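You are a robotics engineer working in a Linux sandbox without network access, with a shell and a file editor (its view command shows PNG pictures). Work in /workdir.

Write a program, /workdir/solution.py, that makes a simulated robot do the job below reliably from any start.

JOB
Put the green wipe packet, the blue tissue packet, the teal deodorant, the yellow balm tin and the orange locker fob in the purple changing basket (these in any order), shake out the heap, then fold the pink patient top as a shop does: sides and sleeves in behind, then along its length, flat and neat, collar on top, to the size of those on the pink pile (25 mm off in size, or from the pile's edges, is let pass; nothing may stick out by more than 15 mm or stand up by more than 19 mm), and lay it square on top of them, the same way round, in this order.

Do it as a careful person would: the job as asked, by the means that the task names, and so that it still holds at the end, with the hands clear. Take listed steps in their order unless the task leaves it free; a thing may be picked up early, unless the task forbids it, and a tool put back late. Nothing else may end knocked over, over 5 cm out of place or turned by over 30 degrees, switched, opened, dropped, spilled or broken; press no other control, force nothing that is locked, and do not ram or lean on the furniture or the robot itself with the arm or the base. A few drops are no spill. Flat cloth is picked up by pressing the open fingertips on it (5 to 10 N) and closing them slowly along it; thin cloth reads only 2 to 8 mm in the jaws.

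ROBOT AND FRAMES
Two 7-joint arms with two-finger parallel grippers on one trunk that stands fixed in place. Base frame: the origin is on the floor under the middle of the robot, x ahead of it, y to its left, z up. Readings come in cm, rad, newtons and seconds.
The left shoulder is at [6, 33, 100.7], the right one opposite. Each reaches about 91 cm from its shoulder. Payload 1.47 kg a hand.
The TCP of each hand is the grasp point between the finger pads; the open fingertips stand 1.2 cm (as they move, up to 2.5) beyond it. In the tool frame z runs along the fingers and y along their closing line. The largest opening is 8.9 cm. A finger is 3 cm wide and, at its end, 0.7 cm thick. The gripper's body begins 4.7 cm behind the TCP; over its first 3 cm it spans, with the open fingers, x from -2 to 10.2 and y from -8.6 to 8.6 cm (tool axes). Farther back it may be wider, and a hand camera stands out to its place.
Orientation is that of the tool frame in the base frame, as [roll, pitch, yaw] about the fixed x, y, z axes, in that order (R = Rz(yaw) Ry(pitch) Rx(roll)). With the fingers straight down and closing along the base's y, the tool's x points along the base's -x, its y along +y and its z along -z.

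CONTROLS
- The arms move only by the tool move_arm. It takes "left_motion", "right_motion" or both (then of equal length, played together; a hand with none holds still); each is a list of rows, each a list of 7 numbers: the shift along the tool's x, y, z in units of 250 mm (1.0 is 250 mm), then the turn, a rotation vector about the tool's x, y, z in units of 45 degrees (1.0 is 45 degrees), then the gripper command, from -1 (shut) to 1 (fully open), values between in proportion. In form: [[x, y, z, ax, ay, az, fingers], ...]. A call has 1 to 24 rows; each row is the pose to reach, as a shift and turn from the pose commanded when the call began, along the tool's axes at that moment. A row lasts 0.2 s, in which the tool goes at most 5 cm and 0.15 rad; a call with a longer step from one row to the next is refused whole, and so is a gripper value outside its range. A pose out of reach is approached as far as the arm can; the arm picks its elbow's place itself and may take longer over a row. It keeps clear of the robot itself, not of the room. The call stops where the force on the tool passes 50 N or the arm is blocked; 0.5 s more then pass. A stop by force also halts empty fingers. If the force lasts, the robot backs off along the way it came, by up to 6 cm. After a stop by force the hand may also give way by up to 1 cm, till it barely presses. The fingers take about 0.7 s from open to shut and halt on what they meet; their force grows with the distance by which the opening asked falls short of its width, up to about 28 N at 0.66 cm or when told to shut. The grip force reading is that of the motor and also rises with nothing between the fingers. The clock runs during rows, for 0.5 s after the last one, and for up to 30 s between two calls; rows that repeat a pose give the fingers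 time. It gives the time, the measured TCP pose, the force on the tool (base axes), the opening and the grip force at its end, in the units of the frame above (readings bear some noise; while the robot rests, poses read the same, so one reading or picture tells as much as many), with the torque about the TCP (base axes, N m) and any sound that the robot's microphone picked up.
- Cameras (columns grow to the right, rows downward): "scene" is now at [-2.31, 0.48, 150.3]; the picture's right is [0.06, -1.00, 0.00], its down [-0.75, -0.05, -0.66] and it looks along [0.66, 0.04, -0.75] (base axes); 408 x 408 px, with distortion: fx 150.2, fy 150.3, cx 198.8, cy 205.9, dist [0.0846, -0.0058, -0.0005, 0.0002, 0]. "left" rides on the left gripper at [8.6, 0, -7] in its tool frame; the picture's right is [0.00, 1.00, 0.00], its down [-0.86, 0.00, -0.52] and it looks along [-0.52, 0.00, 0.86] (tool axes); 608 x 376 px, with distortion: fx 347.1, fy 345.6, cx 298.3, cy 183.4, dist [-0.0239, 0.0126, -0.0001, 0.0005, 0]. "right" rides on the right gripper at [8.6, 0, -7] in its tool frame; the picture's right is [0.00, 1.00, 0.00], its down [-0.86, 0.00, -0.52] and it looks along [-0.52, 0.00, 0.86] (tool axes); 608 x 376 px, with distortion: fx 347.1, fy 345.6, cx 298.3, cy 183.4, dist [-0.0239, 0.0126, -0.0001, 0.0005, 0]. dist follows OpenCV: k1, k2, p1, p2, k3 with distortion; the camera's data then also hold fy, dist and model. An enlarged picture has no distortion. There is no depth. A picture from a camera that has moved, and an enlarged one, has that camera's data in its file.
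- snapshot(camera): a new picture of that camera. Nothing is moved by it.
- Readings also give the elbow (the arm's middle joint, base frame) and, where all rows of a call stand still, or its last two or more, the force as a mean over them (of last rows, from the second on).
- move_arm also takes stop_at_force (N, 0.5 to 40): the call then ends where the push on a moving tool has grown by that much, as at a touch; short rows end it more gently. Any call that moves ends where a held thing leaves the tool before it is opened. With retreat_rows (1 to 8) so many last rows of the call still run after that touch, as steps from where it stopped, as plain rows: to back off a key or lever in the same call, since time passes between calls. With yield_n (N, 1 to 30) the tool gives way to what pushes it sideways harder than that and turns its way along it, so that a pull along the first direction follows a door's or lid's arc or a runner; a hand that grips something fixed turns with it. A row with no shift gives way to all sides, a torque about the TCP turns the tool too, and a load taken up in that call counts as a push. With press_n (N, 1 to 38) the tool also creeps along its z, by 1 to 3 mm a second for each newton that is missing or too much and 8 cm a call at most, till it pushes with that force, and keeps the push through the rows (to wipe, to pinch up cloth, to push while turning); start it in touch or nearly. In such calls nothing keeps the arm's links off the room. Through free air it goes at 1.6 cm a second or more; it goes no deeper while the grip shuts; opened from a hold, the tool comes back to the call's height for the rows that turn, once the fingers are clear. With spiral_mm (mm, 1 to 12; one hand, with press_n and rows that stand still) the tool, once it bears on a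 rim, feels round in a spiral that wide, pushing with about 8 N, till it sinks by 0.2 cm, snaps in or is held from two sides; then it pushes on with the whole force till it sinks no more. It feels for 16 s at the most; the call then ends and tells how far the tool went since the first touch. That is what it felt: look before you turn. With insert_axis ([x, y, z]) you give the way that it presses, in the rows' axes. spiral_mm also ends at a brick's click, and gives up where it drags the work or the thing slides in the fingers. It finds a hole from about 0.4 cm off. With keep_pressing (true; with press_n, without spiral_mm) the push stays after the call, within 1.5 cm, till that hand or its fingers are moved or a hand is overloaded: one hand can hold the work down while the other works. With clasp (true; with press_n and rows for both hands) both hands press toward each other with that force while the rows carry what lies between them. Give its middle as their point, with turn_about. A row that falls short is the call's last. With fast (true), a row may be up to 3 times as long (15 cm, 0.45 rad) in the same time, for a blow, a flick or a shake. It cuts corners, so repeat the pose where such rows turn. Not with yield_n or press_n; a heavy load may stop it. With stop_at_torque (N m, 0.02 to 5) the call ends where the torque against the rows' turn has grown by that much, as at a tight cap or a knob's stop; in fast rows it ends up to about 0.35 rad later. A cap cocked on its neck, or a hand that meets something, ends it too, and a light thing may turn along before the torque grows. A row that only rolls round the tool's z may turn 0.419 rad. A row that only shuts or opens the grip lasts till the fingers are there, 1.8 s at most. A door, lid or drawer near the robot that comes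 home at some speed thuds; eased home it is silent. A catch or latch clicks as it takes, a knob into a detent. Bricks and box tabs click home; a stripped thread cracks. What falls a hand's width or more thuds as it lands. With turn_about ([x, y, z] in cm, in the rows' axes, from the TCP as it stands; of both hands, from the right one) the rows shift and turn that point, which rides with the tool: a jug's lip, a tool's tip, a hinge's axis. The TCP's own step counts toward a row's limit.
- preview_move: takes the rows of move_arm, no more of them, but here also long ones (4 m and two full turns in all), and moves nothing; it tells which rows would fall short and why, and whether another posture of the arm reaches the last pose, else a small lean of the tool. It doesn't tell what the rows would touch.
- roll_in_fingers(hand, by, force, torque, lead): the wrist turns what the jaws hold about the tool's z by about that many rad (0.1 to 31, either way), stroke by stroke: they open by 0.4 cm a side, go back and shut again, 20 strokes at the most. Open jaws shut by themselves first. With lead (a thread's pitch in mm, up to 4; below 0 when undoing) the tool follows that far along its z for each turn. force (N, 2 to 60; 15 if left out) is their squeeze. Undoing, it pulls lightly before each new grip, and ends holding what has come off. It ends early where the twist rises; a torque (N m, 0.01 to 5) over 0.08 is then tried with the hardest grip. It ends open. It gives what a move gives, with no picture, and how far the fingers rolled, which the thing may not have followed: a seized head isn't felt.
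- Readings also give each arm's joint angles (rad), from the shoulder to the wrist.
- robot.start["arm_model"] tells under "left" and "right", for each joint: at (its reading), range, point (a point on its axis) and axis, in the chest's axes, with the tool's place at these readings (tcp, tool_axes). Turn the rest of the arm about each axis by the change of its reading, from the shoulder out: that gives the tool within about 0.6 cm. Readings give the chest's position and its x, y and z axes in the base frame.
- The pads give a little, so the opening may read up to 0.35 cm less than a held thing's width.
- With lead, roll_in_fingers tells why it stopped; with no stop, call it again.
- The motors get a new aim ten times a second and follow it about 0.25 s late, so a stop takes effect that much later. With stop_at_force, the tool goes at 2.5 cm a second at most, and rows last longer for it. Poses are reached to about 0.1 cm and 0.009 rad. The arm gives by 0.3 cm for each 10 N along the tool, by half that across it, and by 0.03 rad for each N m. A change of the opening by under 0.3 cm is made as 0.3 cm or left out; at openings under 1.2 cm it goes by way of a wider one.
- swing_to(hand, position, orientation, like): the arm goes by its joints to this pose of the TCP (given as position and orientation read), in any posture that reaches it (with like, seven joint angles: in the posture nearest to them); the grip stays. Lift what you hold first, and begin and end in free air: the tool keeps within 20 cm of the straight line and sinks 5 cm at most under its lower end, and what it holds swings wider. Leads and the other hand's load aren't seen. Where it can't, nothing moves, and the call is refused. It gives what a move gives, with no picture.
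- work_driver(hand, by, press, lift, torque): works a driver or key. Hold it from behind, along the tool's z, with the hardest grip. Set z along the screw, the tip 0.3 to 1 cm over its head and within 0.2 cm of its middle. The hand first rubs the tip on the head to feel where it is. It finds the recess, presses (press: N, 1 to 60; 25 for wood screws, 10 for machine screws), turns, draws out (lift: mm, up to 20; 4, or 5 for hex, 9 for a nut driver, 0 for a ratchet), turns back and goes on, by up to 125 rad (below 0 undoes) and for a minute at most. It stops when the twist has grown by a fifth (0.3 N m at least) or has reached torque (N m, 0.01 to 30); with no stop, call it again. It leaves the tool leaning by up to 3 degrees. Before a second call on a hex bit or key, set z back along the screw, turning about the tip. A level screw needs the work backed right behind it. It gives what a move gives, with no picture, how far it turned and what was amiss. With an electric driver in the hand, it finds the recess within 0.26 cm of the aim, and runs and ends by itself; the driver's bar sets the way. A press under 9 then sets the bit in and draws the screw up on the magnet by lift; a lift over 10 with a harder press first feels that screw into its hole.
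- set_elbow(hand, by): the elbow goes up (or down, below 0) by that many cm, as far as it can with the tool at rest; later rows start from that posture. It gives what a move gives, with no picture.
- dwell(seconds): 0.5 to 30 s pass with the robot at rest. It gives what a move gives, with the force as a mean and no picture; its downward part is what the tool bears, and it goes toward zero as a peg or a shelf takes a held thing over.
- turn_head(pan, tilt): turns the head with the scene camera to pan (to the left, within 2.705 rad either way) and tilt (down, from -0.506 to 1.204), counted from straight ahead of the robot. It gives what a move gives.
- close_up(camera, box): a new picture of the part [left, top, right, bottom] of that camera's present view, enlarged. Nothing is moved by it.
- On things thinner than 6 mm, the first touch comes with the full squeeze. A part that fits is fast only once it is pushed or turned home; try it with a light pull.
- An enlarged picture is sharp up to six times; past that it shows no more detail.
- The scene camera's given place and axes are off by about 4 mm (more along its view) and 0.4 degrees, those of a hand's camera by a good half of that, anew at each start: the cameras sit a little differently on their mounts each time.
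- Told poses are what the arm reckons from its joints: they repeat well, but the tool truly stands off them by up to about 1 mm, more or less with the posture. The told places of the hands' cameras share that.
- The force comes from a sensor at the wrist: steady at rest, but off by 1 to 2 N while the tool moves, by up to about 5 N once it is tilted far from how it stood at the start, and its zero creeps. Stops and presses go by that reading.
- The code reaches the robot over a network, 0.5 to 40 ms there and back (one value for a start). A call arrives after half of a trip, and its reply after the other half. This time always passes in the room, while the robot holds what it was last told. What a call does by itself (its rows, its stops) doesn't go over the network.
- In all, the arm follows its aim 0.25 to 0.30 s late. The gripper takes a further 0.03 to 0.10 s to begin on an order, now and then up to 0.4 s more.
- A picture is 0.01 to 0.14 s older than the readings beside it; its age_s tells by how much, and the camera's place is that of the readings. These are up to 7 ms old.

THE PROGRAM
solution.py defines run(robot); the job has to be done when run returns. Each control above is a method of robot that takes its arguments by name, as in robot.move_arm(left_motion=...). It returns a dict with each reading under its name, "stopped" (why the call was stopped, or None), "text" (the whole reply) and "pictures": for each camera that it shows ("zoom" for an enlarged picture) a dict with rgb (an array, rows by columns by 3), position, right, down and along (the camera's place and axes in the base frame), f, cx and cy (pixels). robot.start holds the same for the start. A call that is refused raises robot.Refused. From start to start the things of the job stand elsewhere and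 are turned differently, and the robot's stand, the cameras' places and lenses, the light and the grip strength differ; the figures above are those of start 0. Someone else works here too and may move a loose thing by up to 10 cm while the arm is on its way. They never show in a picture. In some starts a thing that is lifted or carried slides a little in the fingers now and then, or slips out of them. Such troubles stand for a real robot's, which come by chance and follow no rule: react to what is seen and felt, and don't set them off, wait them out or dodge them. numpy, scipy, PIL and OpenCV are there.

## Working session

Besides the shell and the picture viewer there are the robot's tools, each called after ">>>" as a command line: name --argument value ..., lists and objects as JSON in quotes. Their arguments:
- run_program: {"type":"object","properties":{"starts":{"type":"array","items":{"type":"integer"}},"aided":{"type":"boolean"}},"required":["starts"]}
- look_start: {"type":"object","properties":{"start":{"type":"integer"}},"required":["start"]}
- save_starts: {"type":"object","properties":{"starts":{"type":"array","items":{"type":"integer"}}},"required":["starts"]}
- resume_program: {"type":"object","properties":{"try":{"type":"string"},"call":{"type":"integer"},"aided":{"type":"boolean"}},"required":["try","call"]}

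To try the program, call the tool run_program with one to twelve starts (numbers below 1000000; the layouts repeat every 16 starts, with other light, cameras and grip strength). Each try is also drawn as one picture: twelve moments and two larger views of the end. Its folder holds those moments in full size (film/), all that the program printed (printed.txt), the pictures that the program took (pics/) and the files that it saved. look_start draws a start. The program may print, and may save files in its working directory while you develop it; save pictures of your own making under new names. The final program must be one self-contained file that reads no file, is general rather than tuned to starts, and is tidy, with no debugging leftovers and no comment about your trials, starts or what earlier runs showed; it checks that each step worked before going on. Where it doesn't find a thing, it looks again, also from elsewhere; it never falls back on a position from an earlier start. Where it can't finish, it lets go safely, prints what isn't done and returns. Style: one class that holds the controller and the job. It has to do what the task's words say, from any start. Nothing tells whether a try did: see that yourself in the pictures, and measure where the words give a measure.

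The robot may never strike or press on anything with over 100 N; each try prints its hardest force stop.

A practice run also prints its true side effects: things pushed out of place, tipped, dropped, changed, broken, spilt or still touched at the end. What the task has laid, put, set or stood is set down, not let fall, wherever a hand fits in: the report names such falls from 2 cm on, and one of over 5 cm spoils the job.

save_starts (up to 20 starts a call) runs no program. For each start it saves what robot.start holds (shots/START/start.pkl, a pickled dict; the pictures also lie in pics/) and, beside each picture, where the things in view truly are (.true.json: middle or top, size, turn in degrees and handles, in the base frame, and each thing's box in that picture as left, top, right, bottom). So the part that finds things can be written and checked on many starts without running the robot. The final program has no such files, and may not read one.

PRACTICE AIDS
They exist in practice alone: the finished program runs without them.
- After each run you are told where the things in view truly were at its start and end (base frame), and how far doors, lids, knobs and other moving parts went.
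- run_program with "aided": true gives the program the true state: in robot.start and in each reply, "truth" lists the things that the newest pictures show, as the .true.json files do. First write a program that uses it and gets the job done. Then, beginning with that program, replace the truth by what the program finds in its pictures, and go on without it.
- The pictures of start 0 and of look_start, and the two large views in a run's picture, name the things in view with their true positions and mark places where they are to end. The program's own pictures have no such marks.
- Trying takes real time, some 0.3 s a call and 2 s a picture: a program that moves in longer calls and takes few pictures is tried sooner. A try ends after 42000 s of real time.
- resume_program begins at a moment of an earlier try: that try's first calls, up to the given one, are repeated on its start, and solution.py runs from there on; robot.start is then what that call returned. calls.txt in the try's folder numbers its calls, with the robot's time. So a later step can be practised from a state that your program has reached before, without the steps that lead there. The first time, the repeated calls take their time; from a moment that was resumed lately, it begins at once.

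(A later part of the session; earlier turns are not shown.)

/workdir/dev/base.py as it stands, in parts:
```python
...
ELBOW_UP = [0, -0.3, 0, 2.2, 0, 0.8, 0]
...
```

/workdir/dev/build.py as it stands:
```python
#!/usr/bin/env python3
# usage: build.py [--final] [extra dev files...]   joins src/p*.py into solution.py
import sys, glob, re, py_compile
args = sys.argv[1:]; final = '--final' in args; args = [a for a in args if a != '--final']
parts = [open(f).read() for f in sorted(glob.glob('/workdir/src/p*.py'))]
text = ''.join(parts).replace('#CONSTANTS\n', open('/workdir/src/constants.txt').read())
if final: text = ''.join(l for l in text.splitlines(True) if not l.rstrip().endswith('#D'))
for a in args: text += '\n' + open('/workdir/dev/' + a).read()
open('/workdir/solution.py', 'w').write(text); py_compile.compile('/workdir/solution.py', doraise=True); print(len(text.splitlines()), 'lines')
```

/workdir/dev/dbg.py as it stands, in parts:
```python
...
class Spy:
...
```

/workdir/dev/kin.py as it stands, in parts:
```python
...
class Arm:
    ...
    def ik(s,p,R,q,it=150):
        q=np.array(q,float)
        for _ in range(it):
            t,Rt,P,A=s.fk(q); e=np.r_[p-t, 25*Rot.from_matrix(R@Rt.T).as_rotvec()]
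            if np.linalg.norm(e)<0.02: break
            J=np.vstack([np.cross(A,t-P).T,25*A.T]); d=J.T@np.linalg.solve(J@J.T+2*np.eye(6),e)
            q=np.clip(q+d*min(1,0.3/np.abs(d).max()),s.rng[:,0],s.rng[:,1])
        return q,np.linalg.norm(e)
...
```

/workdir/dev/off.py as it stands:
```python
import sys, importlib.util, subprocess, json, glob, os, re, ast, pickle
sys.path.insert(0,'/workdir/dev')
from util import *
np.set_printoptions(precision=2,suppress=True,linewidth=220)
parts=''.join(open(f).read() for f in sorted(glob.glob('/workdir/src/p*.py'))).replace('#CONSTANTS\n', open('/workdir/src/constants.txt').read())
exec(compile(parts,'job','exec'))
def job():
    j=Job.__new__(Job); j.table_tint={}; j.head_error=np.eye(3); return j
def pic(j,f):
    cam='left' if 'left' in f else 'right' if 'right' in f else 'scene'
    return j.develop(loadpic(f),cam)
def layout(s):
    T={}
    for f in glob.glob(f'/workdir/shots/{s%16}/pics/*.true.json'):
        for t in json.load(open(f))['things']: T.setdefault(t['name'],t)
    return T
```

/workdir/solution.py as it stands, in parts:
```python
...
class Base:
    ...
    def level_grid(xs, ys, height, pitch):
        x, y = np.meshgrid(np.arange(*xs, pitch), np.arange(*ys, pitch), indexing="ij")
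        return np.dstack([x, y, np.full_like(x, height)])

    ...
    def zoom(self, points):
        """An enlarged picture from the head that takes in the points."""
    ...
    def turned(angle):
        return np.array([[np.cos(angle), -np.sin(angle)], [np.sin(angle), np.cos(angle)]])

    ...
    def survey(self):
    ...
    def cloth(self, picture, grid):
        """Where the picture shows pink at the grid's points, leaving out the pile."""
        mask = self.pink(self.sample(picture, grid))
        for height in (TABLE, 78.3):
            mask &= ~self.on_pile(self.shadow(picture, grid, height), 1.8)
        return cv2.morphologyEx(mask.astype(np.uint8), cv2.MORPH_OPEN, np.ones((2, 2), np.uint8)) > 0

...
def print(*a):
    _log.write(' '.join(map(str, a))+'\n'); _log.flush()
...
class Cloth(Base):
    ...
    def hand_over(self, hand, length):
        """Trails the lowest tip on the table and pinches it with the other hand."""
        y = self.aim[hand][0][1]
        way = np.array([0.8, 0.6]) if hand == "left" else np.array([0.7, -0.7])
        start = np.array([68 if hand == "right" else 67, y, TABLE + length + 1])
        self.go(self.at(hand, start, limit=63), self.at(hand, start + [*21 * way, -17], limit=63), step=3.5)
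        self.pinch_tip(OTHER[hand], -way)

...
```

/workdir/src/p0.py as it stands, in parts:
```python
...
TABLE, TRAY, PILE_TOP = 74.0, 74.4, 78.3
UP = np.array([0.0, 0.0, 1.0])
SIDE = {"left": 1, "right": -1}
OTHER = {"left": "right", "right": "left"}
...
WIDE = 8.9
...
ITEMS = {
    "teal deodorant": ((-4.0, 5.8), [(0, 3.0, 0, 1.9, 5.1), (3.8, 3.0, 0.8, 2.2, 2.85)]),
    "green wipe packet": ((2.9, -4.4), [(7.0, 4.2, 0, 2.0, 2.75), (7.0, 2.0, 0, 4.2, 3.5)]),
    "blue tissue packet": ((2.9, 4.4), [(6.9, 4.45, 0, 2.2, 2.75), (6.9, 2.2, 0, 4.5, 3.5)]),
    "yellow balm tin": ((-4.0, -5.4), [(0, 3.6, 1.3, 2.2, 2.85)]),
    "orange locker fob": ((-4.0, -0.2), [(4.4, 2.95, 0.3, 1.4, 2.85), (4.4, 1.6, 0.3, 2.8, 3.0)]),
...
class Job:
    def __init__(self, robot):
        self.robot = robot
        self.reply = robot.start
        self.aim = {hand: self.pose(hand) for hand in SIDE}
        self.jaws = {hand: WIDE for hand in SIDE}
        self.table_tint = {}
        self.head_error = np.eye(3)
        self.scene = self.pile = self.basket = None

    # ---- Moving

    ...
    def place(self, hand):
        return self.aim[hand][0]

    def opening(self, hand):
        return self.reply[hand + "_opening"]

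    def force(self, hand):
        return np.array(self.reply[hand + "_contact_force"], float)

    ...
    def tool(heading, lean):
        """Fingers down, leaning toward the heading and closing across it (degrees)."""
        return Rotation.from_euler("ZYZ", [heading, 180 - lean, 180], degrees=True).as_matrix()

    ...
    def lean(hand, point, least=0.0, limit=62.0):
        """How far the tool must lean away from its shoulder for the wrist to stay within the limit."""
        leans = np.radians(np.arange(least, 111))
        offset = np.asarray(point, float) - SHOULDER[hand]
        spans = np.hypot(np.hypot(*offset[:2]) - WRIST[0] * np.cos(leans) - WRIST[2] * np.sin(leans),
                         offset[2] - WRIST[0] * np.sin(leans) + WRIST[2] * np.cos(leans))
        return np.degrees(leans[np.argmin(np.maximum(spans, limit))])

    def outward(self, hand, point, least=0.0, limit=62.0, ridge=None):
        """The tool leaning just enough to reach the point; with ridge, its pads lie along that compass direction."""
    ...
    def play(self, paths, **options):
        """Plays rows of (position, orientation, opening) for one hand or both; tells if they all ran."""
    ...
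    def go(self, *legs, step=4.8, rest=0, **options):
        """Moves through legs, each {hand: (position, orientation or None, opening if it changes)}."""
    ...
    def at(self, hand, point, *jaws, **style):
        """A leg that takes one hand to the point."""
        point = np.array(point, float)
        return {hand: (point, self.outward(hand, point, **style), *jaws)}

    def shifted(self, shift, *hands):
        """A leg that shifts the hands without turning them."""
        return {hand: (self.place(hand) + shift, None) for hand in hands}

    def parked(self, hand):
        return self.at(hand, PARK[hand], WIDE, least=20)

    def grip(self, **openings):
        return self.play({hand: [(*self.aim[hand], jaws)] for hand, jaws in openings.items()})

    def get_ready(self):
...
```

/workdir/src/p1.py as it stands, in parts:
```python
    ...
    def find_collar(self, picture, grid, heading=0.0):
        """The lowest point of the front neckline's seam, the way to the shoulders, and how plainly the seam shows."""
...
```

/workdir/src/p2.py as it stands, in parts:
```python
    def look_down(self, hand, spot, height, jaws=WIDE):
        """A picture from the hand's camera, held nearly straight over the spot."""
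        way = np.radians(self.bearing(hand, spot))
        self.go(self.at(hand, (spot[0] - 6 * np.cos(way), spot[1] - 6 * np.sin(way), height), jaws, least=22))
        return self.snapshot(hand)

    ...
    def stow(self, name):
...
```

View /tmp/a.png

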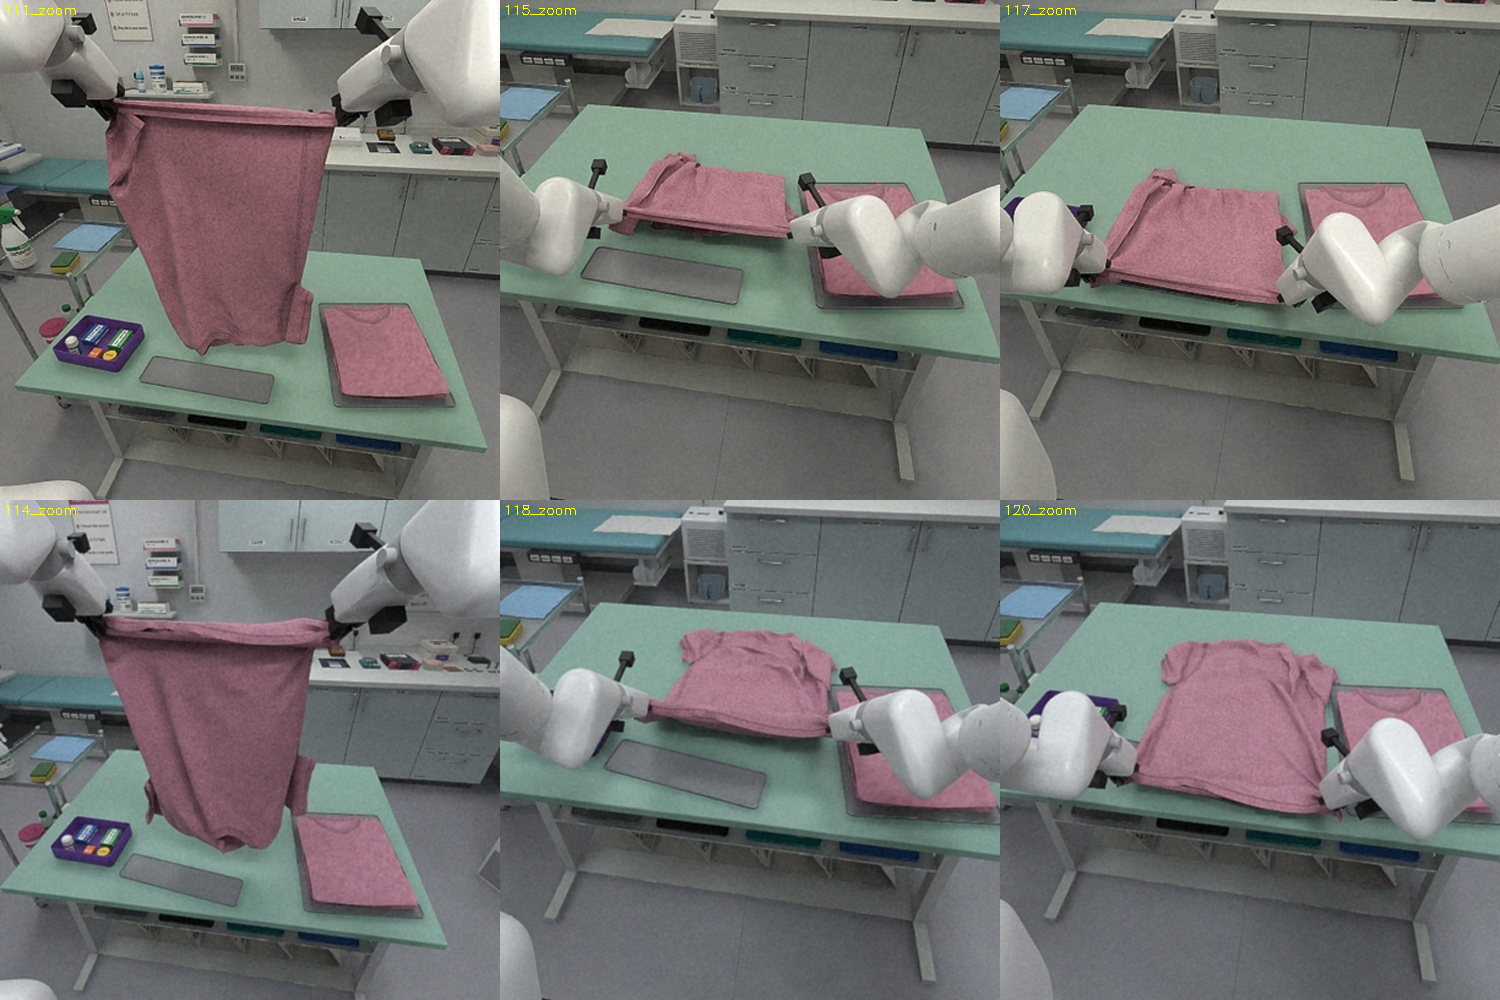

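```bash
cd /workdir; cat > src/constants.txt <<'E'

PILE = (34.0, 26.6)  # length and width of the pile's outline, without the collar's tips
LENGTH, WIDTH = 35.7, 27.2  # of the top once it is folded
FINGER = 2.5  # how far the shut fingertips stand beyond the grasp point
AHEAD, LEFT = np.array([1.0, 0.0]), np.array([0.0, 1.0])
# Rows of (x, z) that throw the top out ahead by its hem, and of (distance past the pile's near edge, height over
# the pile) that swing it out over the pile once it is folded.
FLING = [(62, 142), (74, 143), (62, 142), (53, 141), (52, 141), (53, 143), (65, 138), (76, 132), (75, 143), (80, 134),
         (83, 121), (81, 108), (72, 98), (63, 87)]
SWING = [(2, 38), (1, 38), (-11, 38), (-13, 37), (-2, 37), (10, 35), (16, 36), (15, 23), (14, 10)]
E
cat > src/p3.py <<'E'
    # ---- Handling cloth

    def tip(self, hand):
        point, turn = self.aim[hand]
        return point + FINGER * turn[:, 2]

    def span(self):
        return np.linalg.norm(self.tip("left") - self.tip("right"))

    def holds(self, hand):
        return self.jaws[hand] == 0 and self.opening(hand) > 0.08

    def check(self, *hands):
        if not all(map(self.holds, hands)):
            raise RuntimeError("the top is not in the fingers")

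    def tray_edge(self, x):
        """How far to the left the pile's tray comes, that far ahead."""
        middle, angle = self.pile[:2]
        return middle[1] + 15.5 / np.cos(angle) + (x - middle[0]) * np.tan(angle)

    def pinch(self, hand, spot, turn, floor=TABLE, width=6.0):
        """Presses the open fingertips on the cloth at the spot and closes them along it."""
        slope = turn[2, 0]
        point = np.append(spot[:2], floor + 0.9) - 2.3 * turn[:, 2] + 1.5 * np.clip(4 * slope, -1, 1) * turn[:, 0]
        if self.go({hand: (point + 9 * UP, turn, width)}, {hand: (point, turn)}):
            closing = [width] * 3 + list(np.arange(width - 0.75, 0, -0.75)) + [0.0] * 3
            self.play({hand: [(point, turn, jaws) for jaws in closing]}, press_n=7, insert_axis=(-turn[2]).tolist())
            self.go(self.shifted(1.5 * UP, hand))
        print('pinch', hand, spot, self.opening(hand))  #D
        return self.holds(hand)

    def let_go(self, *hands, jaws=3.5, back=7.0):
        self.grip(**{hand: jaws for hand in hands})
        self.go({hand: (self.place(hand) - back * self.aim[hand][1][:, 2] + 2 * UP, None) for hand in hands})

    def aside(self, hand):
        """A leg that takes an empty hand out of the head's view, ready to come back."""
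        return self.at(hand, (50, 48 * SIDE[hand], 102), 6.0, least=10)

    def pinch_tip(self, hand, way, near, within):
        """Pinches the part of the cloth that sticks out farthest along the way, near where it is expected."""
        grid = self.level_grid((max(near[0] - 24, 49), near[0] + 24), (near[1] - 28, near[1] + 28), TABLE + 0.5, 0.25)
        for depth in (4.0, 6.0, 8.0):
            spots = grid[self.cloth(self.zoom(grid[::19, ::19]), grid)][:, :2]
            reach = spots @ way - 3 * np.maximum(np.linalg.norm(spots - near, axis=1) - within, 0)
            end = spots[reach > reach.max() - 0.6].mean(0)
            spot = spots[np.linalg.norm(spots - end, axis=1) < depth].mean(0)
            print('tip', near, end, spot)  #D
            if self.pinch(hand, spot, self.outward(hand, (*spot, TABLE + 3), least=10, limit=61)):
                return
            self.let_go(hand)
            self.go(self.aside(hand))
        raise RuntimeError("the top could not be pinched")

    def shake(self, *hands, rest=7):
        lifts = [-7, 0] * 3 + [0] * rest
        self.play({hand: [(self.place(hand) + lift * UP, self.aim[hand][1], 0.0) for lift in lifts] for hand in hands}, fast=True)
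        self.check(*hands)

    def hanging(self, *hands):
        """How far the cloth hangs below the fingertips, from right to left: (y, depth)."""
        tips = np.array([self.tip(hand) for hand in hands])
        x, _, z = tips.mean(0)
        y, drop = np.meshgrid(np.arange(tips[:, 1].min() - 20, tips[:, 1].max() + 20, 0.5), np.arange(0, z - TABLE + 4, 0.5), indexing="ij")
        grid = np.dstack([np.full_like(y, x), y, z - drop])
        return y[:, 0], (self.cloth(self.zoom(grid[::10, ::10]), grid) * drop).max(1)

    def outline(self):
        """How far the cloth hangs at 21 even steps from the right hand to the left."""
        depths = np.interp(np.linspace(self.tip("right")[1], self.tip("left")[1], 21), *self.hanging(*SIDE))
        print('outline', round(self.span(), 1), depths.round().astype(int))  #D
        return depths

    def apart(self, span, x, y, z, least=30):
        """A leg that holds the hands side by side."""
        return {hand: self.at(hand, (x, y + side * span / 2, z), least=least)[hand] for hand, side in SIDE.items()}

    def stretch(self, most, step=1.2):
        """Parts the hands, which stand side by side, until the cloth between them is taut."""
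        slack = self.force("right")[1] - self.force("left")[1]
        while self.span() < most:
            self.go({hand: (self.place(hand) + (0, step * side, 0), None) for hand, side in SIDE.items()})
            self.check(*SIDE)
            pull = (self.force("right")[1] - self.force("left")[1] - slack) / 2
            print('stretch', round(self.span(), 1), round(pull, 1))  #D
            if pull > 1.1:
                back = min(pull - 0.8, 2.0) / 3
                self.go({hand: (self.place(hand) - (0, back * side, 0), None) for hand, side in SIDE.items()})
                return

    # ---- Shaking the heap out

    def hang(self, hand):
        """Lifts the top by one hand, the other letting go, shakes it and gives its length."""
        other, side = OTHER[hand], SIDE[hand]
        y = 14 if hand == "right" else self.tray_edge(70) + 15
        if self.holds(other):
            self.go({**self.at(hand, (70, y + 8 * side, 118), least=30), **self.at(other, (74, y - 22 * side, 108), least=30)})
            self.grip(**{other: WIDE})
        else:
            self.go(self.at(hand, (70, y, 110), least=30))
        self.go({**self.at(hand, (63, y, 149)), **self.parked(other)})
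        self.shake(hand)
        length = self.hanging(hand)[1].max()
        print('length', hand, length)  #D
        return length

    def hand_over(self, hand, length):
        """Trails the lowest tip on the table and pinches it with the other hand."""
        way = self.way(37 if hand == "left" else -45)
        start = np.array([66.5, self.place(hand)[1], min(TABLE + length + 2, 149)])
        self.go(self.at(hand, start, limit=63), self.at(hand, start + 21 * way - 17 * UP, limit=63), step=3.5)
        self.check(hand)
        self.pinch_tip(OTHER[hand], -way[:2], (start + 3 * way)[:2], 14)

    def take_diagonal(self):
        """Passes the top from hand to hand by its lowest tip until they hold two far ends; gives their distance."""
        hand = next((hand for hand in SIDE if self.holds(hand)), None)
        if hand is None:
            hand = "left"
            self.go({**self.parked("left"), **self.parked("right")})
            self.pinch_tip(hand, np.array([-0.8, 0.6]), np.array([76.0, 12.0]), 18)
        for passes in range(6):
            length = self.hang(hand)
            self.hand_over(hand, length)
            hand = OTHER[hand]
            if passes and length > 58:
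                return length
        raise RuntimeError("the top does not hang out to its length")

    def hold_up(self, span):
        """Holds the top up taut between the hands, shakes it and gives its outline."""
        y = self.tray_edge(60) + 27
        self.go(self.apart(min(span, 36), 72, y, 112), self.apart(span, 62, y, 142))
        self.stretch(82)
        self.shake(*SIDE)
        return self.outline()

    @staticmethod
    def hem_hand(span, depths):
        """The hand that has a corner of the hem, told by the outline of what hangs between the hands."""
        if span < 57:  # held by one side, the other sleeve hangs lowest
            return "left" if depths.argmax() < 10 else "right"
        left, right = (np.max(part[:-1] - part[1:]) - part[-2:].mean() for part in (depths[11:20], depths[9:0:-1]))
        return "left" if left > right else "right"

    def take_next_corner(self, depths):
        """Keeps the hem's corner, and moves the other hand to the tip that hangs lowest on that corner's side."""
        span = self.span()
        keeper = self.hem_hand(span, depths)
        mover, side = OTHER[keeper], SIDE[keeper]
        inward = np.linspace(0, span, 21)[::-side]
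        best = np.argmax(depths - 0.8 * inward)
        target = np.array([70, max(self.tray_edge(70) + 13, 2) if keeper == "right" else max(self.tray_edge(70) + 9, 6)])
        y, z = target[1] + side * (inward[best] - span / 2), TABLE + depths[best] + 3
        print('next corner', keeper, inward[best], depths[best], target)  #D
        self.go(self.apart(span, 66, y, z), self.apart(span - 1, 84, y, max(z - 17, 88)),
                {**self.at(keeper, (84, target[1] + 24 * side, 90), least=30), **self.at(mover, (86, y - side * (span / 2 - 16), 86), least=30)},
                step=3.5)
        self.let_go(mover)
        self.go(self.aside(mover))
        self.check(keeper)
        self.pinch_tip(mover, self.way(180 - 40 * side)[:2], target, 13)

    def take_hem(self):
        """Gets the top to hang open by the two corners of its hem."""
        span = min(self.take_diagonal() - 8, 58)
        for _ in range(4):
            depths = self.hold_up(span)
            if self.span() < 50 and depths[4:17].min() > 47:
                return
            if self.span() < 57 and depths[4:17].min() < 32:
                break
            self.take_next_corner(depths)
            span = 36
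        raise RuntimeError("the hem's corners were not found")

    def lay_out(self):
        """Throws the top out flat on the table, neck ahead, and draws its hem to the near edge."""
        span = self.place("left")[1] - self.place("right")[1] - 0.5
        grid = self.level_grid((54, 128), (self.tray_edge(60) - 14, self.tray_edge(60) + 60), TABLE + 0.5, 0.4)
        for _ in range(3):
            legs = [self.apart(span, x, self.tray_edge(60) + 25, z, least=np.interp(z, (88, 120), (40, 70))) for x, z in FLING]
            self.go(legs[0], rest=3)
            self.play({hand: [(*leg[hand], 0.0) for leg in legs[1:]] for hand in SIDE}, fast=True)
            self.go(self.apart(span, 52, self.tray_edge(56) + 6.5 + WIDTH / 2, 82, least=20), step=3)
            self.check(*SIDE)
            spots = grid[self.cloth(self.zoom(grid[::20, ::20]), grid)]
            neck = np.percentile(spots[abs(spots[:, 1] - np.median(spots[:, 1])) < 12, 0], 99.5)
            print('laid out', neck, len(spots) * 0.16)  #D
            if neck > 102:
                return
        raise RuntimeError("the top does not lie flat")

E
cat > src/p4.py <<'E'
    # ---- Folding

    def look_at_cloth(self, hand, spot, height=102):
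        """A picture from above the spot, a grid on the table round it, and the grid's points that the top covers."""
        picture = self.look_down(hand, spot, height)
        grid = self.level_grid((spot[0] - 22, spot[0] + 22), (spot[1] - 30, spot[1] + 30), TABLE + 0.5, 0.2)
        return picture, grid, grid[self.cloth(picture, grid)][:, :2]

    @staticmethod
    def edge(spots, origin, way):
        """Where a line from the origin along the way leaves the cloth."""
        offset = spots - origin
        reach = (offset @ way)[abs(offset @ [-way[1], way[0]]) < 1.0]
        if len(reach) < 50:
            raise RuntimeError("the top's edge is not where it should be")
        return origin + way * np.percentile(reach, 99.5)

    def pinch_line(self, hand, spot, heading, lean, inward, floor=TABLE):
        """Pinches up a ridge along the heading, trying again a little farther in."""
        for attempt in range(3):
            if self.pinch(hand, spot + attempt * inward, self.tool(heading, lean), floor):
                self.leans[hand] = lean
                return
            self.let_go(hand)
        raise RuntimeError("the top could not be pinched")

    def line(self, x, y, z, heading, tilt):
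        """A leg that brings the middle of the fold between the fingertips there, along the heading and rolled by tilt."""
        axes = Rotation.from_euler("ZX", [heading, tilt], degrees=True).as_matrix()
        leg = {}
        for hand, along in self.fold.items():
            turn = axes @ self.tool(0, self.leans[hand])
            leg[hand] = np.array([x, y, z]) + along * axes[:, 0] - FINGER * turn[:, 2], turn
        return leg

    def note_fold(self, front):
        self.fold = {front: self.span() / 2, OTHER[front]: -self.span() / 2}

    def take_side(self):
        """Takes the fold of the right side at the hem and the shoulder; tells if the top lies face up."""
        y = (self.tip("left")[1] + self.tip("right")[1] - WIDTH) / 2
        self.let_go("right")
        spots = self.look_at_cloth("right", (58, y + 3), 96)[2]
        hem = self.edge(spots, np.array([60, y]), -AHEAD)
        self.pinch_line("right", np.array([max(hem[0] + 3, 51), y]), 0, 0, 1.5 * AHEAD)
        shift = np.array([28 - self.place("right")[0], 8, 0])
        self.go(self.shifted(4 * UP, "right"),
                {"right": (self.place("right") + shift + 6 * UP, None), "left": (self.place("left") + shift, self.tool(20, -25))}, step=3)
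        self.check("right")
        self.let_go("left")
        self.go(self.at("left", (42, 40, 102), least=5))
        y = self.tip("right")[1] + WIDTH / 2
        picture, grid, spots = self.look_at_cloth("left", (78, y - 2))
        collar, heading, score = self.find_collar(picture, grid)
        face_up = score > 0.6
        middle = spots[abs(spots[:, 1] - y + 2) < 14]
        y = collar[1] + 4 * np.sin(np.radians(heading)) if face_up else middle[middle[:, 0] > middle[:, 0].max() - 2.5, 1].mean()
        shoulder = self.edge(spots, np.array([70, y - WIDTH / 2]), AHEAD)
        print('collar', collar, heading, score, y, shoulder)  #D
        self.pinch_line("left", shoulder - 2.2 * AHEAD, 0, max(self.lean("left", (*shoulder, 77), 15, 61), 15) + 3, -1.5 * AHEAD)
        return face_up

    def turn_side(self, y):
        """Lifts the top by the fold of its side and turns that to lie from right to left, the shoulder left."""
        self.note_fold("left")
        start = (self.tip("left") + self.tip("right")) / 2
        legs = []
        for heading, z in ((0, 90), (15, 106), (35, 118), (60, 123), (90, 124)):
            part = heading / 90
            legs.append(self.line(start[0] + (72 - start[0]) * part ** 2, start[1] + (y - start[1]) * part, z, heading, -50 * part))
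        self.go(*legs)
        self.hang_side()

    def hang_side(self):
        self.check(*SIDE)
        self.stretch(60, 0.7)
        self.note_fold("left")
        self.shake(*SIDE)
        self.outline()

    def turn_over(self):
        """Lays the top down toward the robot, which turns it face up, and takes the fold of its other side."""
        y = self.tray_edge(70) - 9 + self.fold["left"]
        self.go(self.line(84, y, 122, 90, -65), self.line(85, y, 112, 90, -65), self.line(43, y, 80, 90, 0), step=3.5)
        self.check(*SIDE)
        near = {hand: self.tip(hand)[:2] for hand in SIDE}
        self.let_go("left")
        spots = self.look_at_cloth("left", near["left"] + (24, -6))[2]
        shoulder = self.edge(spots, near["left"] + (WIDTH - 2.5, -10), LEFT) - 2.5 * LEFT
        print('turn over', near, shoulder)  #D
        self.pinch_line("left", shoulder, 90, 0, -1.5 * LEFT)
        self.let_go("right")
        self.go(self.shifted(8 * UP, "right"))
        self.pinch_line("right", shoulder + near["right"] - near["left"], 90, 0, 1.5 * LEFT, PILE_TOP)
        self.note_fold("left")
        self.go(self.line(70, y + 2, 92, 90, -10), self.line(72, y + 4, 124, 90, -50))
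        self.hang_side()

    def fold_sides(self):
        """Lays the hanging top down so that both sides and sleeves end under it; gives where its length is to be folded."""
        crease = max(self.tray_edge(56), self.tray_edge(76)) + 4.5
        y = crease + LENGTH - 5 - self.fold["left"]
        low = TABLE + 23
        self.go(self.line(76, y, 124, 90, -50), self.line(74, y, low + 21, 90, -45), self.line(46, y, low, 90, -15),
                self.line(57, y, low + 0.5, 90, -15), self.line(62, y, low + 1, 90, -15), step=3.5)
        self.zoom([(44, y - 34, TABLE), (84, y + 34, low)])  #D
        ends = self.line(79, y, TABLE + 1.7, 90, -20)
        ends["right"] = ends["right"][0] + (PILE_TOP - TABLE) * UP, ends["right"][1]
        self.go(ends, step=3)
        self.check(*SIDE)
        self.zoom([(44, y - 34, TABLE), (90, y + 34, TABLE)])  #D
        self.let_go(*SIDE, jaws=3.0, back=9)
        return crease

    def take_crease(self, crease):
        """Pinches both edges of the strip where it is to be folded, and lifts it there."""
        self.go(self.aside("right"))
        picture, grid, spots = self.look_at_cloth("left", (68, crease + 18), 108)
        self.zoom([(44, crease - 30, TABLE), (90, crease + 42, TABLE)])  #D
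        end = np.percentile(spots[:, 1], 99.8)
        edges = [[self.edge(spots, np.array([68, y]), way)[0] for way in (-AHEAD, AHEAD)] for y in np.arange(end - 30, end - 8, 5)]
        near, far = np.median(edges, 0)
        print('strip', end, np.array(edges).T, self.find_collar(picture, grid, 90))  #D
        crease = end - LENGTH - 0.5
        self.go(self.at("left", (46, 25, 100), least=10))
        self.pinch_line("right", np.array([far - 3.0, crease]), 0, 25, -1.0 * AHEAD)
        self.pinch_line("left", np.array([near + 2.0, crease]), 0, 25, 1.0 * AHEAD)
        self.note_fold("right")
        self.go(self.line((self.tip("left")[0] + self.tip("right")[0]) / 2, crease + 2, 112, 0, 0))
        self.check(*SIDE)

    def over_pile(self, ahead, height, tilt):
        """A leg that holds the crease square to the pile, that far past its near edge and that high over it."""
        middle, angle = self.pile[:2]
        return self.line(*middle + self.turned(angle) @ (ahead - PILE[0] / 2, 0), PILE_TOP + height, np.degrees(angle) - 90, tilt)

    def lay_on_pile(self):
        self.go(self.over_pile(*SWING[0], 50), rest=6)
        self.outline()  #D
        legs = [self.over_pile(*row, 50) for row in SWING[1:]]
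        self.play({hand: [(*leg[hand], 0.0) for leg in legs] for hand in SIDE}, fast=True)
        self.zoom([(*self.pile[0] - 26, TABLE), (*self.pile[0] + 26, TABLE)])  #D
        self.go(self.over_pile(2.5, 1.8, 50), step=2.5)
        self.check(*SIDE)
        self.zoom([(*self.pile[0] - 26, TABLE), (*self.pile[0] + 26, TABLE)])  #D
        self.let_go(*SIDE, jaws=2.5)
        self.go(self.shifted(12 * UP, *SIDE), {hand: self.parked(hand)[hand] for hand in SIDE})
        self.zoom([(*self.pile[0] - 26, TABLE), (*self.pile[0] + 26, TABLE)])  #D
        self.look_down("right", self.pile[0], 116)
        self.go(self.parked("right"))

    def fold_top(self):
        self.take_hem()
        self.lay_out()
        self.fold_laid()

    def fold_laid(self):
        face_up = self.take_side()
        self.turn_side(self.tray_edge(70) + 14)
        if not face_up:
            self.turn_over()
        self.take_crease(self.fold_sides())
        self.lay_on_pile()

E
cat > src/p5.py <<'E'
    # ---- The job

    def work(self):
        self.get_ready()
        self.survey()
        for name in ITEMS:
            if not self.stow(name):
                print(f"Not done: the {name} is not in the basket.")
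        self.go(self.parked("left"))
        for _ in range(3):
            try:
                return self.fold_top()
            except RuntimeError as trouble:
                print(f"Starting over: {trouble}.")


def run(robot):
    Job(robot).work()
E
python3 - <<'E'
import re
p='/workdir/src/p0.py'; t=open(p).read()
t=t.replace("        self.scene = self.pile = self.basket = None\n","        self.scene = self.pile = self.basket = None\n        self.fold, self.leans = {}, {}\n")
open(p,'w').write(t)
E
python3 dev/build.py; grep -n "self.row" solution.py
```

```text
807 lines
382:            turn = self.tool(np.degrees(angle if length else self.row), 8)
```

```bash
cd /workdir; sed -i 's/np.degrees(angle if length else self.row)/np.degrees(angle) if length else 0/' src/p2.py
cat > dev/fake.py <<'E'
# dry run of the cloth stages against a robot that only keeps poses; checks row limits and reach
exec(open('/workdir/dev/off.py').read())
from kin import Arm
class Fake:
    class Refused(Exception): pass
    def __init__(s):
        s.P={'left':(np.array([42,58,108.]),Job.tool(35,20)),'right':(np.array([42,-52,108.]),Job.tool(-28,20))}; s.o={'left':8.9,'right':8.9}; s.taut=60; s.t=0; s.keys=[]
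        s.arm={h:Arm(h) for h in s.P}; s.q={h:s.arm[h].ik(*s.P[h],ELBOW_UP,500)[0] for h in s.P}; s.start=s.read()
    def read(s):
        r={'stopped':None,'text':''}; d=np.linalg.norm(s.P['left'][0]+2.5*s.P['left'][1][:,2]-s.P['right'][0]-2.5*s.P['right'][1][:,2])
        for h,(p,R) in s.P.items():
            r[h+'_position']=p; r[h+'_orientation']=Rotation.from_matrix(R).as_euler('xyz'); r[h+'_opening']=max(s.o[h],0.3); r[h+'_contact_force']=[0,-SIDE[h]*max(d-s.taut,0)*1.2,0]
        return r
    def move_arm(s,fast=False,**kw):
        import inspect; who=[f.function for f in inspect.stack()[1:6] if f.function not in('play','go','<module>')][:2]
        for h in s.P:
            rows=kw.get(h+'_motion')
            if rows is None: continue
            assert len(rows)<=24; p0,R0=s.P[h]; worst=0
            for row in rows:
                p=p0+R0@np.array(row[:3])*25; R=R0@Rotation.from_rotvec(np.array(row[3:6])*np.pi/4).as_matrix(); k=3 if fast else 1
                a,b=np.linalg.norm(p-s.P[h][0]),Rotation.from_matrix(s.P[h][1].T@R).magnitude()
                if a>5*k or b>0.15*k: print('REFUSED',who,h,a,b)
                s.P[h]=(p,R); s.o[h]=(row[6]+1)/2*8.9
                s.q[h],e=s.arm[h].ik(p,R,s.q[h],60)
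                if e>worst: worst,wp,wq=e,p,s.q[h]
            if worst>0.3: print('  short',who,h,round(worst,1),wp,wq)
            n=len(rows)
        s.t+=n*0.2+0.5; s.keys.append((who,dict(s.P))); return s.read()
class Dry(Job):
    face=True
    def zoom(s,p): np.reshape(p,(-1,3)); return None
    def snapshot(s,c): return None
    def cloth(s,picture,grid):
        x,y,z=np.moveaxis(grid,2,0)
        if np.ptp(z)>1: return z>z.max()-s.depth
        (a,b),(c,d)=s.box; return (x>a)&(x<b)&(y>c)&(y<d)
    def find_collar(s,picture,grid,heading=0): return np.array([72,s.tip('right')[1]+13.6]),heading,0.9 if s.face else 0.3
def dry(pile,face,quiet=False):
    r=Fake(); j=Dry(r); j.pile=(np.array(pile[:2]),np.radians(pile[2])); j.face=face; e=j.tray_edge(60)
    j.box=((68,90),(e+8,e+25)); j.depth=68; j.take_diagonal(); r.taut=68; j.depth=30
    for prof in ([0,14,18,24,25,28,34,35,36,36,37,38,38,38,40,28,18,14,10,5,0],)*2:
        r.taut=68; j.hold_up(58); j.take_next_corner(np.array(prof)[::1 if j.face else -1].astype(float)); 
    r.taut=44; j.hold_up(36); j.box=((52,110),(e-4,e+44)); j.lay_out(); r.keys=[]
    r.taut=53; old=j.look_at_cloth
    def look(hand,spot,height=102):
        import inspect; who=inspect.stack()[1].function
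        j.box={'take_side':((52,110),(e-4,e+44)) if hand=='right' else ((40,80),(e-4,e+54)),'turn_over':((40,90),(e-10,j.tray_edge(70)+46.5)),'take_crease':((53.8,81),(e,max(j.tray_edge(56),j.tray_edge(76))+40.7))}[who]
        return old(hand,spot,height)
    j.look_at_cloth=look; j.fold_laid(); print('time',r.t); return r
if __name__=='__main__':
    import builtins; P=builtins.print
    def print(*a):
        if a[0] in('REFUSED','  short','time'): P(*a)
    for pile,face in (((72,-30,-3),False),((74,-18,9),True),((74,-29,-10),True),((75,-23,12),False)):
        P(pile,face); dry(pile,face)
E
cd dev; time python3 fake.py
```

```text
(72, -30, -3) False
  short ['take_crease', 'fold_laid'] right 2.9 [ 78.19  -7.14 114.27] [ 0.46  0.81 -0.21  0.56  0.02  1.33  0.34]
  short ['lay_on_pile', 'fold_laid'] right 8.2 [ 66.75 -39.68  89.76] [-0.23  0.3   0.2   2.09 -1.82  0.5   3.05]
  short ['lay_on_pile', 'fold_laid'] right 1.8 [ 64.84 -39.58  88.39] [-1.24  0.96  1.43  2.24 -2.17  1.22  3.05]
time 229.99999999999991
(74, -18, 9) True
  short ['take_crease', 'fold_laid'] right 6.7 [ 78.19   4.51 114.27] [ 0.62  0.85 -0.27  0.57  0.03  1.27  0.47]
  short ['lay_on_pile', 'fold_laid'] right 3.8 [ 76.59   1.6  114.56] [ 0.62  0.83 -0.31  0.57  0.04  1.27  0.57]
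time 200.09999999999994
(74, -29, -10) True
  short ['take_crease', 'fold_laid'] right 4.0 [ 78.19  -3.59 114.27] [ 0.48  0.96 -0.23  0.31  0.04  1.42  0.38]
  short ['lay_on_pile', 'fold_laid'] right 56.0 [ 55.79 -35.89 117.76] [-0.16  1.51 -0.54 -0.05 -0.21  2.89  1.76]
  short ['lay_on_pile', 'fold_laid'] right 85.6 [ 41.02 -33.28 116.76] [ 3.05 -1.92 -1.46 -0.05 -1.38  1.15 -3.05]
  short ['lay_on_pile', 'fold_laid'] right 47.8 [ 65.72 -37.64  88.39] [ 3.05 -2.02 -2.8  -0.05 -1.31  1.68 -3.05]
  short ['grip', 'let_go'] right 43.0 [ 56.28 -35.97  81.56] [ 3.05 -2.02 -3.05 -0.05 -1.3   1.64 -3.05]
  short ['let_go', 'lay_on_pile'] right 48.5 [ 52.01 -32.22  87.63] [ 3.05 -2.02 -3.05 -0.05 -1.35  1.65 -3.05]
  short ['lay_on_pile', 'fold_laid'] right 80.5 [ 43.18 -49.67 107.02] [ 3.05 -1.97 -2.38 -0.05 -1.3   2.47 -3.05]
  short ['look_down', 'lay_on_pile'] right 66.4 [ 68.01 -29.35 116.  ] [ 2.43 -1.19 -0.99  1.27 -1.57  1.9  -3.05]
  short ['lay_on_pile', 'fold_laid'] right 63.9 [ 64.76 -32.18 115.  ] [ 2.3  -1.26 -0.91  1.45 -1.57  1.96 -3.05]
time 198.69999999999996
(75, -23, 12) False
  short ['take_crease', 'fold_laid'] right 4.9 [ 78.19  -0.44 114.27] [ 0.54  0.89 -0.24  0.46  0.02  1.33  0.42]
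  short ['lay_on_pile', 'fold_laid'] right 2.1 [ 76.6   -3.69 114.58] [ 0.52  0.87 -0.25  0.46  0.02  1.34  0.53]
time 229.39999999999992
real	0m5.783s
user	0m5.859s
sys	0m0.096s
```

```bash
cd /workdir; python3 - <<'E'
p='/workdir/src/p0.py'; t=open(p).read()
t=t.replace("self.fold, self.leans = {}, {}","self.fold = {}")
open(p,'w').write(t)
p='/workdir/src/p4.py'; t=open(p).read()
t=t.replace("""                self.leans[hand] = lean
""","")
a=t.index("    def line(self"); b=t.index("    def note_fold")
t=t[:a]+'''    def line(self, x, y, z, heading, least=0.0):
        """A leg that brings the middle of the fold between the fingertips there, the fold along the heading."""
        leg = {}
        for hand, along in self.fold.items():
            point = np.array([x, y, z]) + along * self.way(heading)
            turn = self.outward(hand, point + 2 * UP, least, 63, ridge=heading)
            leg[hand] = point - FINGER * turn[:, 2], turn
        return leg

'''+t[b:]
t=t.replace("z, heading, -50 * part))","z, heading, 30 * part))")
t=t.replace("self.go(self.line(84, y, 122, 90, -65), self.line(85, y, 112, 90, -65), self.line(43, y, 80, 90, 0), step=3.5)","self.go(self.line(84, y, 122, 90), self.line(85, y, 112, 90), self.line(43, y, 80, 90), step=3.5)")
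t=t.replace("self.go(self.line(70, y + 2, 92, 90, -10), self.line(72, y + 4, 124, 90, -50))","self.go(self.line(70, y + 2, 92, 90), self.line(72, y + 4, 124, 90))")
t=t.replace("""self.go(self.line(76, y, 124, 90, -50), self.line(74, y, low + 21, 90, -45), self.line(46, y, low, 90, -15),
                self.line(57, y, low + 0.5, 90, -15), self.line(62, y, low + 1, 90, -15), step=3.5)""","""self.go(self.line(76, y, 124, 90), self.line(74, y, low + 21, 90), self.line(46, y, low, 90, 10),
                self.line(57, y, low + 0.5, 90, 10), self.line(62, y, low + 1, 90, 10), step=3.5)""")
t=t.replace("ends = self.line(79, y, TABLE + 1.7, 90, -20)","ends = self.line(79, y, TABLE + 1.7, 90, 10)")
t=t.replace("""        self.go(self.line((self.tip("left")[0] + self.tip("right")[0]) / 2, crease + 2, 112, 0, 0))
""","""        x = (self.tip("left")[0] + self.tip("right")[0]) / 2
        self.go(self.shifted(10 * UP, *SIDE), self.line(x - 2, crease, 99, -20, 30), self.line(x - 5, crease - 2, 114, -55, 35))
""")
t=t.replace("def over_pile(self, ahead, height, tilt):","def over_pile(self, ahead, height):").replace("np.degrees(angle) - 90, tilt)","np.degrees(angle) - 90, 35)")
t=t.replace("self.over_pile(*SWING[0], 50)","self.over_pile(*SWING[0])").replace("self.over_pile(*row, 50)","self.over_pile(*row)").replace("self.over_pile(2.5, 1.8, 50)","self.over_pile(2.5, 1.8)")
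open(p,'w').write(t)
E
cd dev; python3 fake.py; python3 -c "
from kin import *
print(Arm('right').rng.round(2))"
```

```text
(72, -30, -3) False
time 229.1999999999999
(74, -18, 9) True
time 199.89999999999995
(74, -29, -10) True
time 198.09999999999997
(75, -23, 12) False
time 229.39999999999992
[[-3.05  3.05]
 [-2.02  2.06]
 [-3.05  3.05]
 [-0.05  3.16]
 [-3.05  3.05]
 [-1.66  3.11]
 [-3.05  3.05]]
```

```bash
cd /workdir; python3 - <<'E'
t=open('dev/fake.py').read()
a=t.index('class Fake'); b=t.index("if __name__")
t=t[a:b]
t=t.replace("s.arm={h:Arm(h) for h in s.P}; s.q={h:s.arm[h].ik(*s.P[h],ELBOW_UP,500)[0] for h in s.P}; ","s.rows=[]; ")
t=t.replace("""                s.q[h],e=s.arm[h].ik(p,R,s.q[h],60)
                if e>worst: worst,wp,wq=e,p,s.q[h]
""","                tr[h].append((p,R))\n")
t=t.replace("        for h in s.P:\n            rows=kw","        tr={h:[] for h in s.P}\n        for h in s.P:\n            rows=kw")
t=t.replace("        s.t+=n*0.2+0.5;","""        if 'press_n' not in kw and who[0] not in ('shake','stretch','grip'):
            for i in range((n-1)%(1 if fast else 4),n,1 if fast else 4): s.rows.append((who[0],{h:tr[h][i] if tr[h] else s.P[h] for h in s.P}))
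        s.t+=n*0.2+0.5;""")
t+='''
def run(robot):
    robot = Spy(robot); j = Job(robot); j.get_ready(); j.survey()
    print('SURVEY', j.pile, j.basket)
    for dx in (-8, 8):
        j.look_down('right', j.pile[0] + (dx, 0), 100)
    j.go(j.parked('right'))
    for name in ITEMS: print('STOW', name, j.stow(name))
    j.look_down('left', j.basket[0], 100)
    j.go(j.parked('left'))
    r = dry((*j.pile[0], np.degrees(j.pile[1])), int(robot.start['pictures']['scene']['f']*10) % 2 == 0)
    for first in range(0, len(r.rows), 14):
        rows = r.rows[first:first+14]; m = {}
        for h in SIDE:
            o, ax = j.aim[h]
            m[h+'_motion'] = [[*ax.T@(P[h][0]-o)/25, *Rotation.from_matrix(ax.T@P[h][1]).as_rotvec()/(np.pi/4), -1.0] for _, P in rows]
        try: text = robot._r.preview_move(**m)['text']
        except Exception as e: text = repr(e)
        print('PREVIEW', first, text)
        for i, (who, P) in enumerate(rows): print('   ', i+1, who, P['left'][0], P['right'][0])
'''
open('dev/x2.py','w').write(t)
E
python3 dev/build.py dbg.py x2.py
```

```text
904 lines
```

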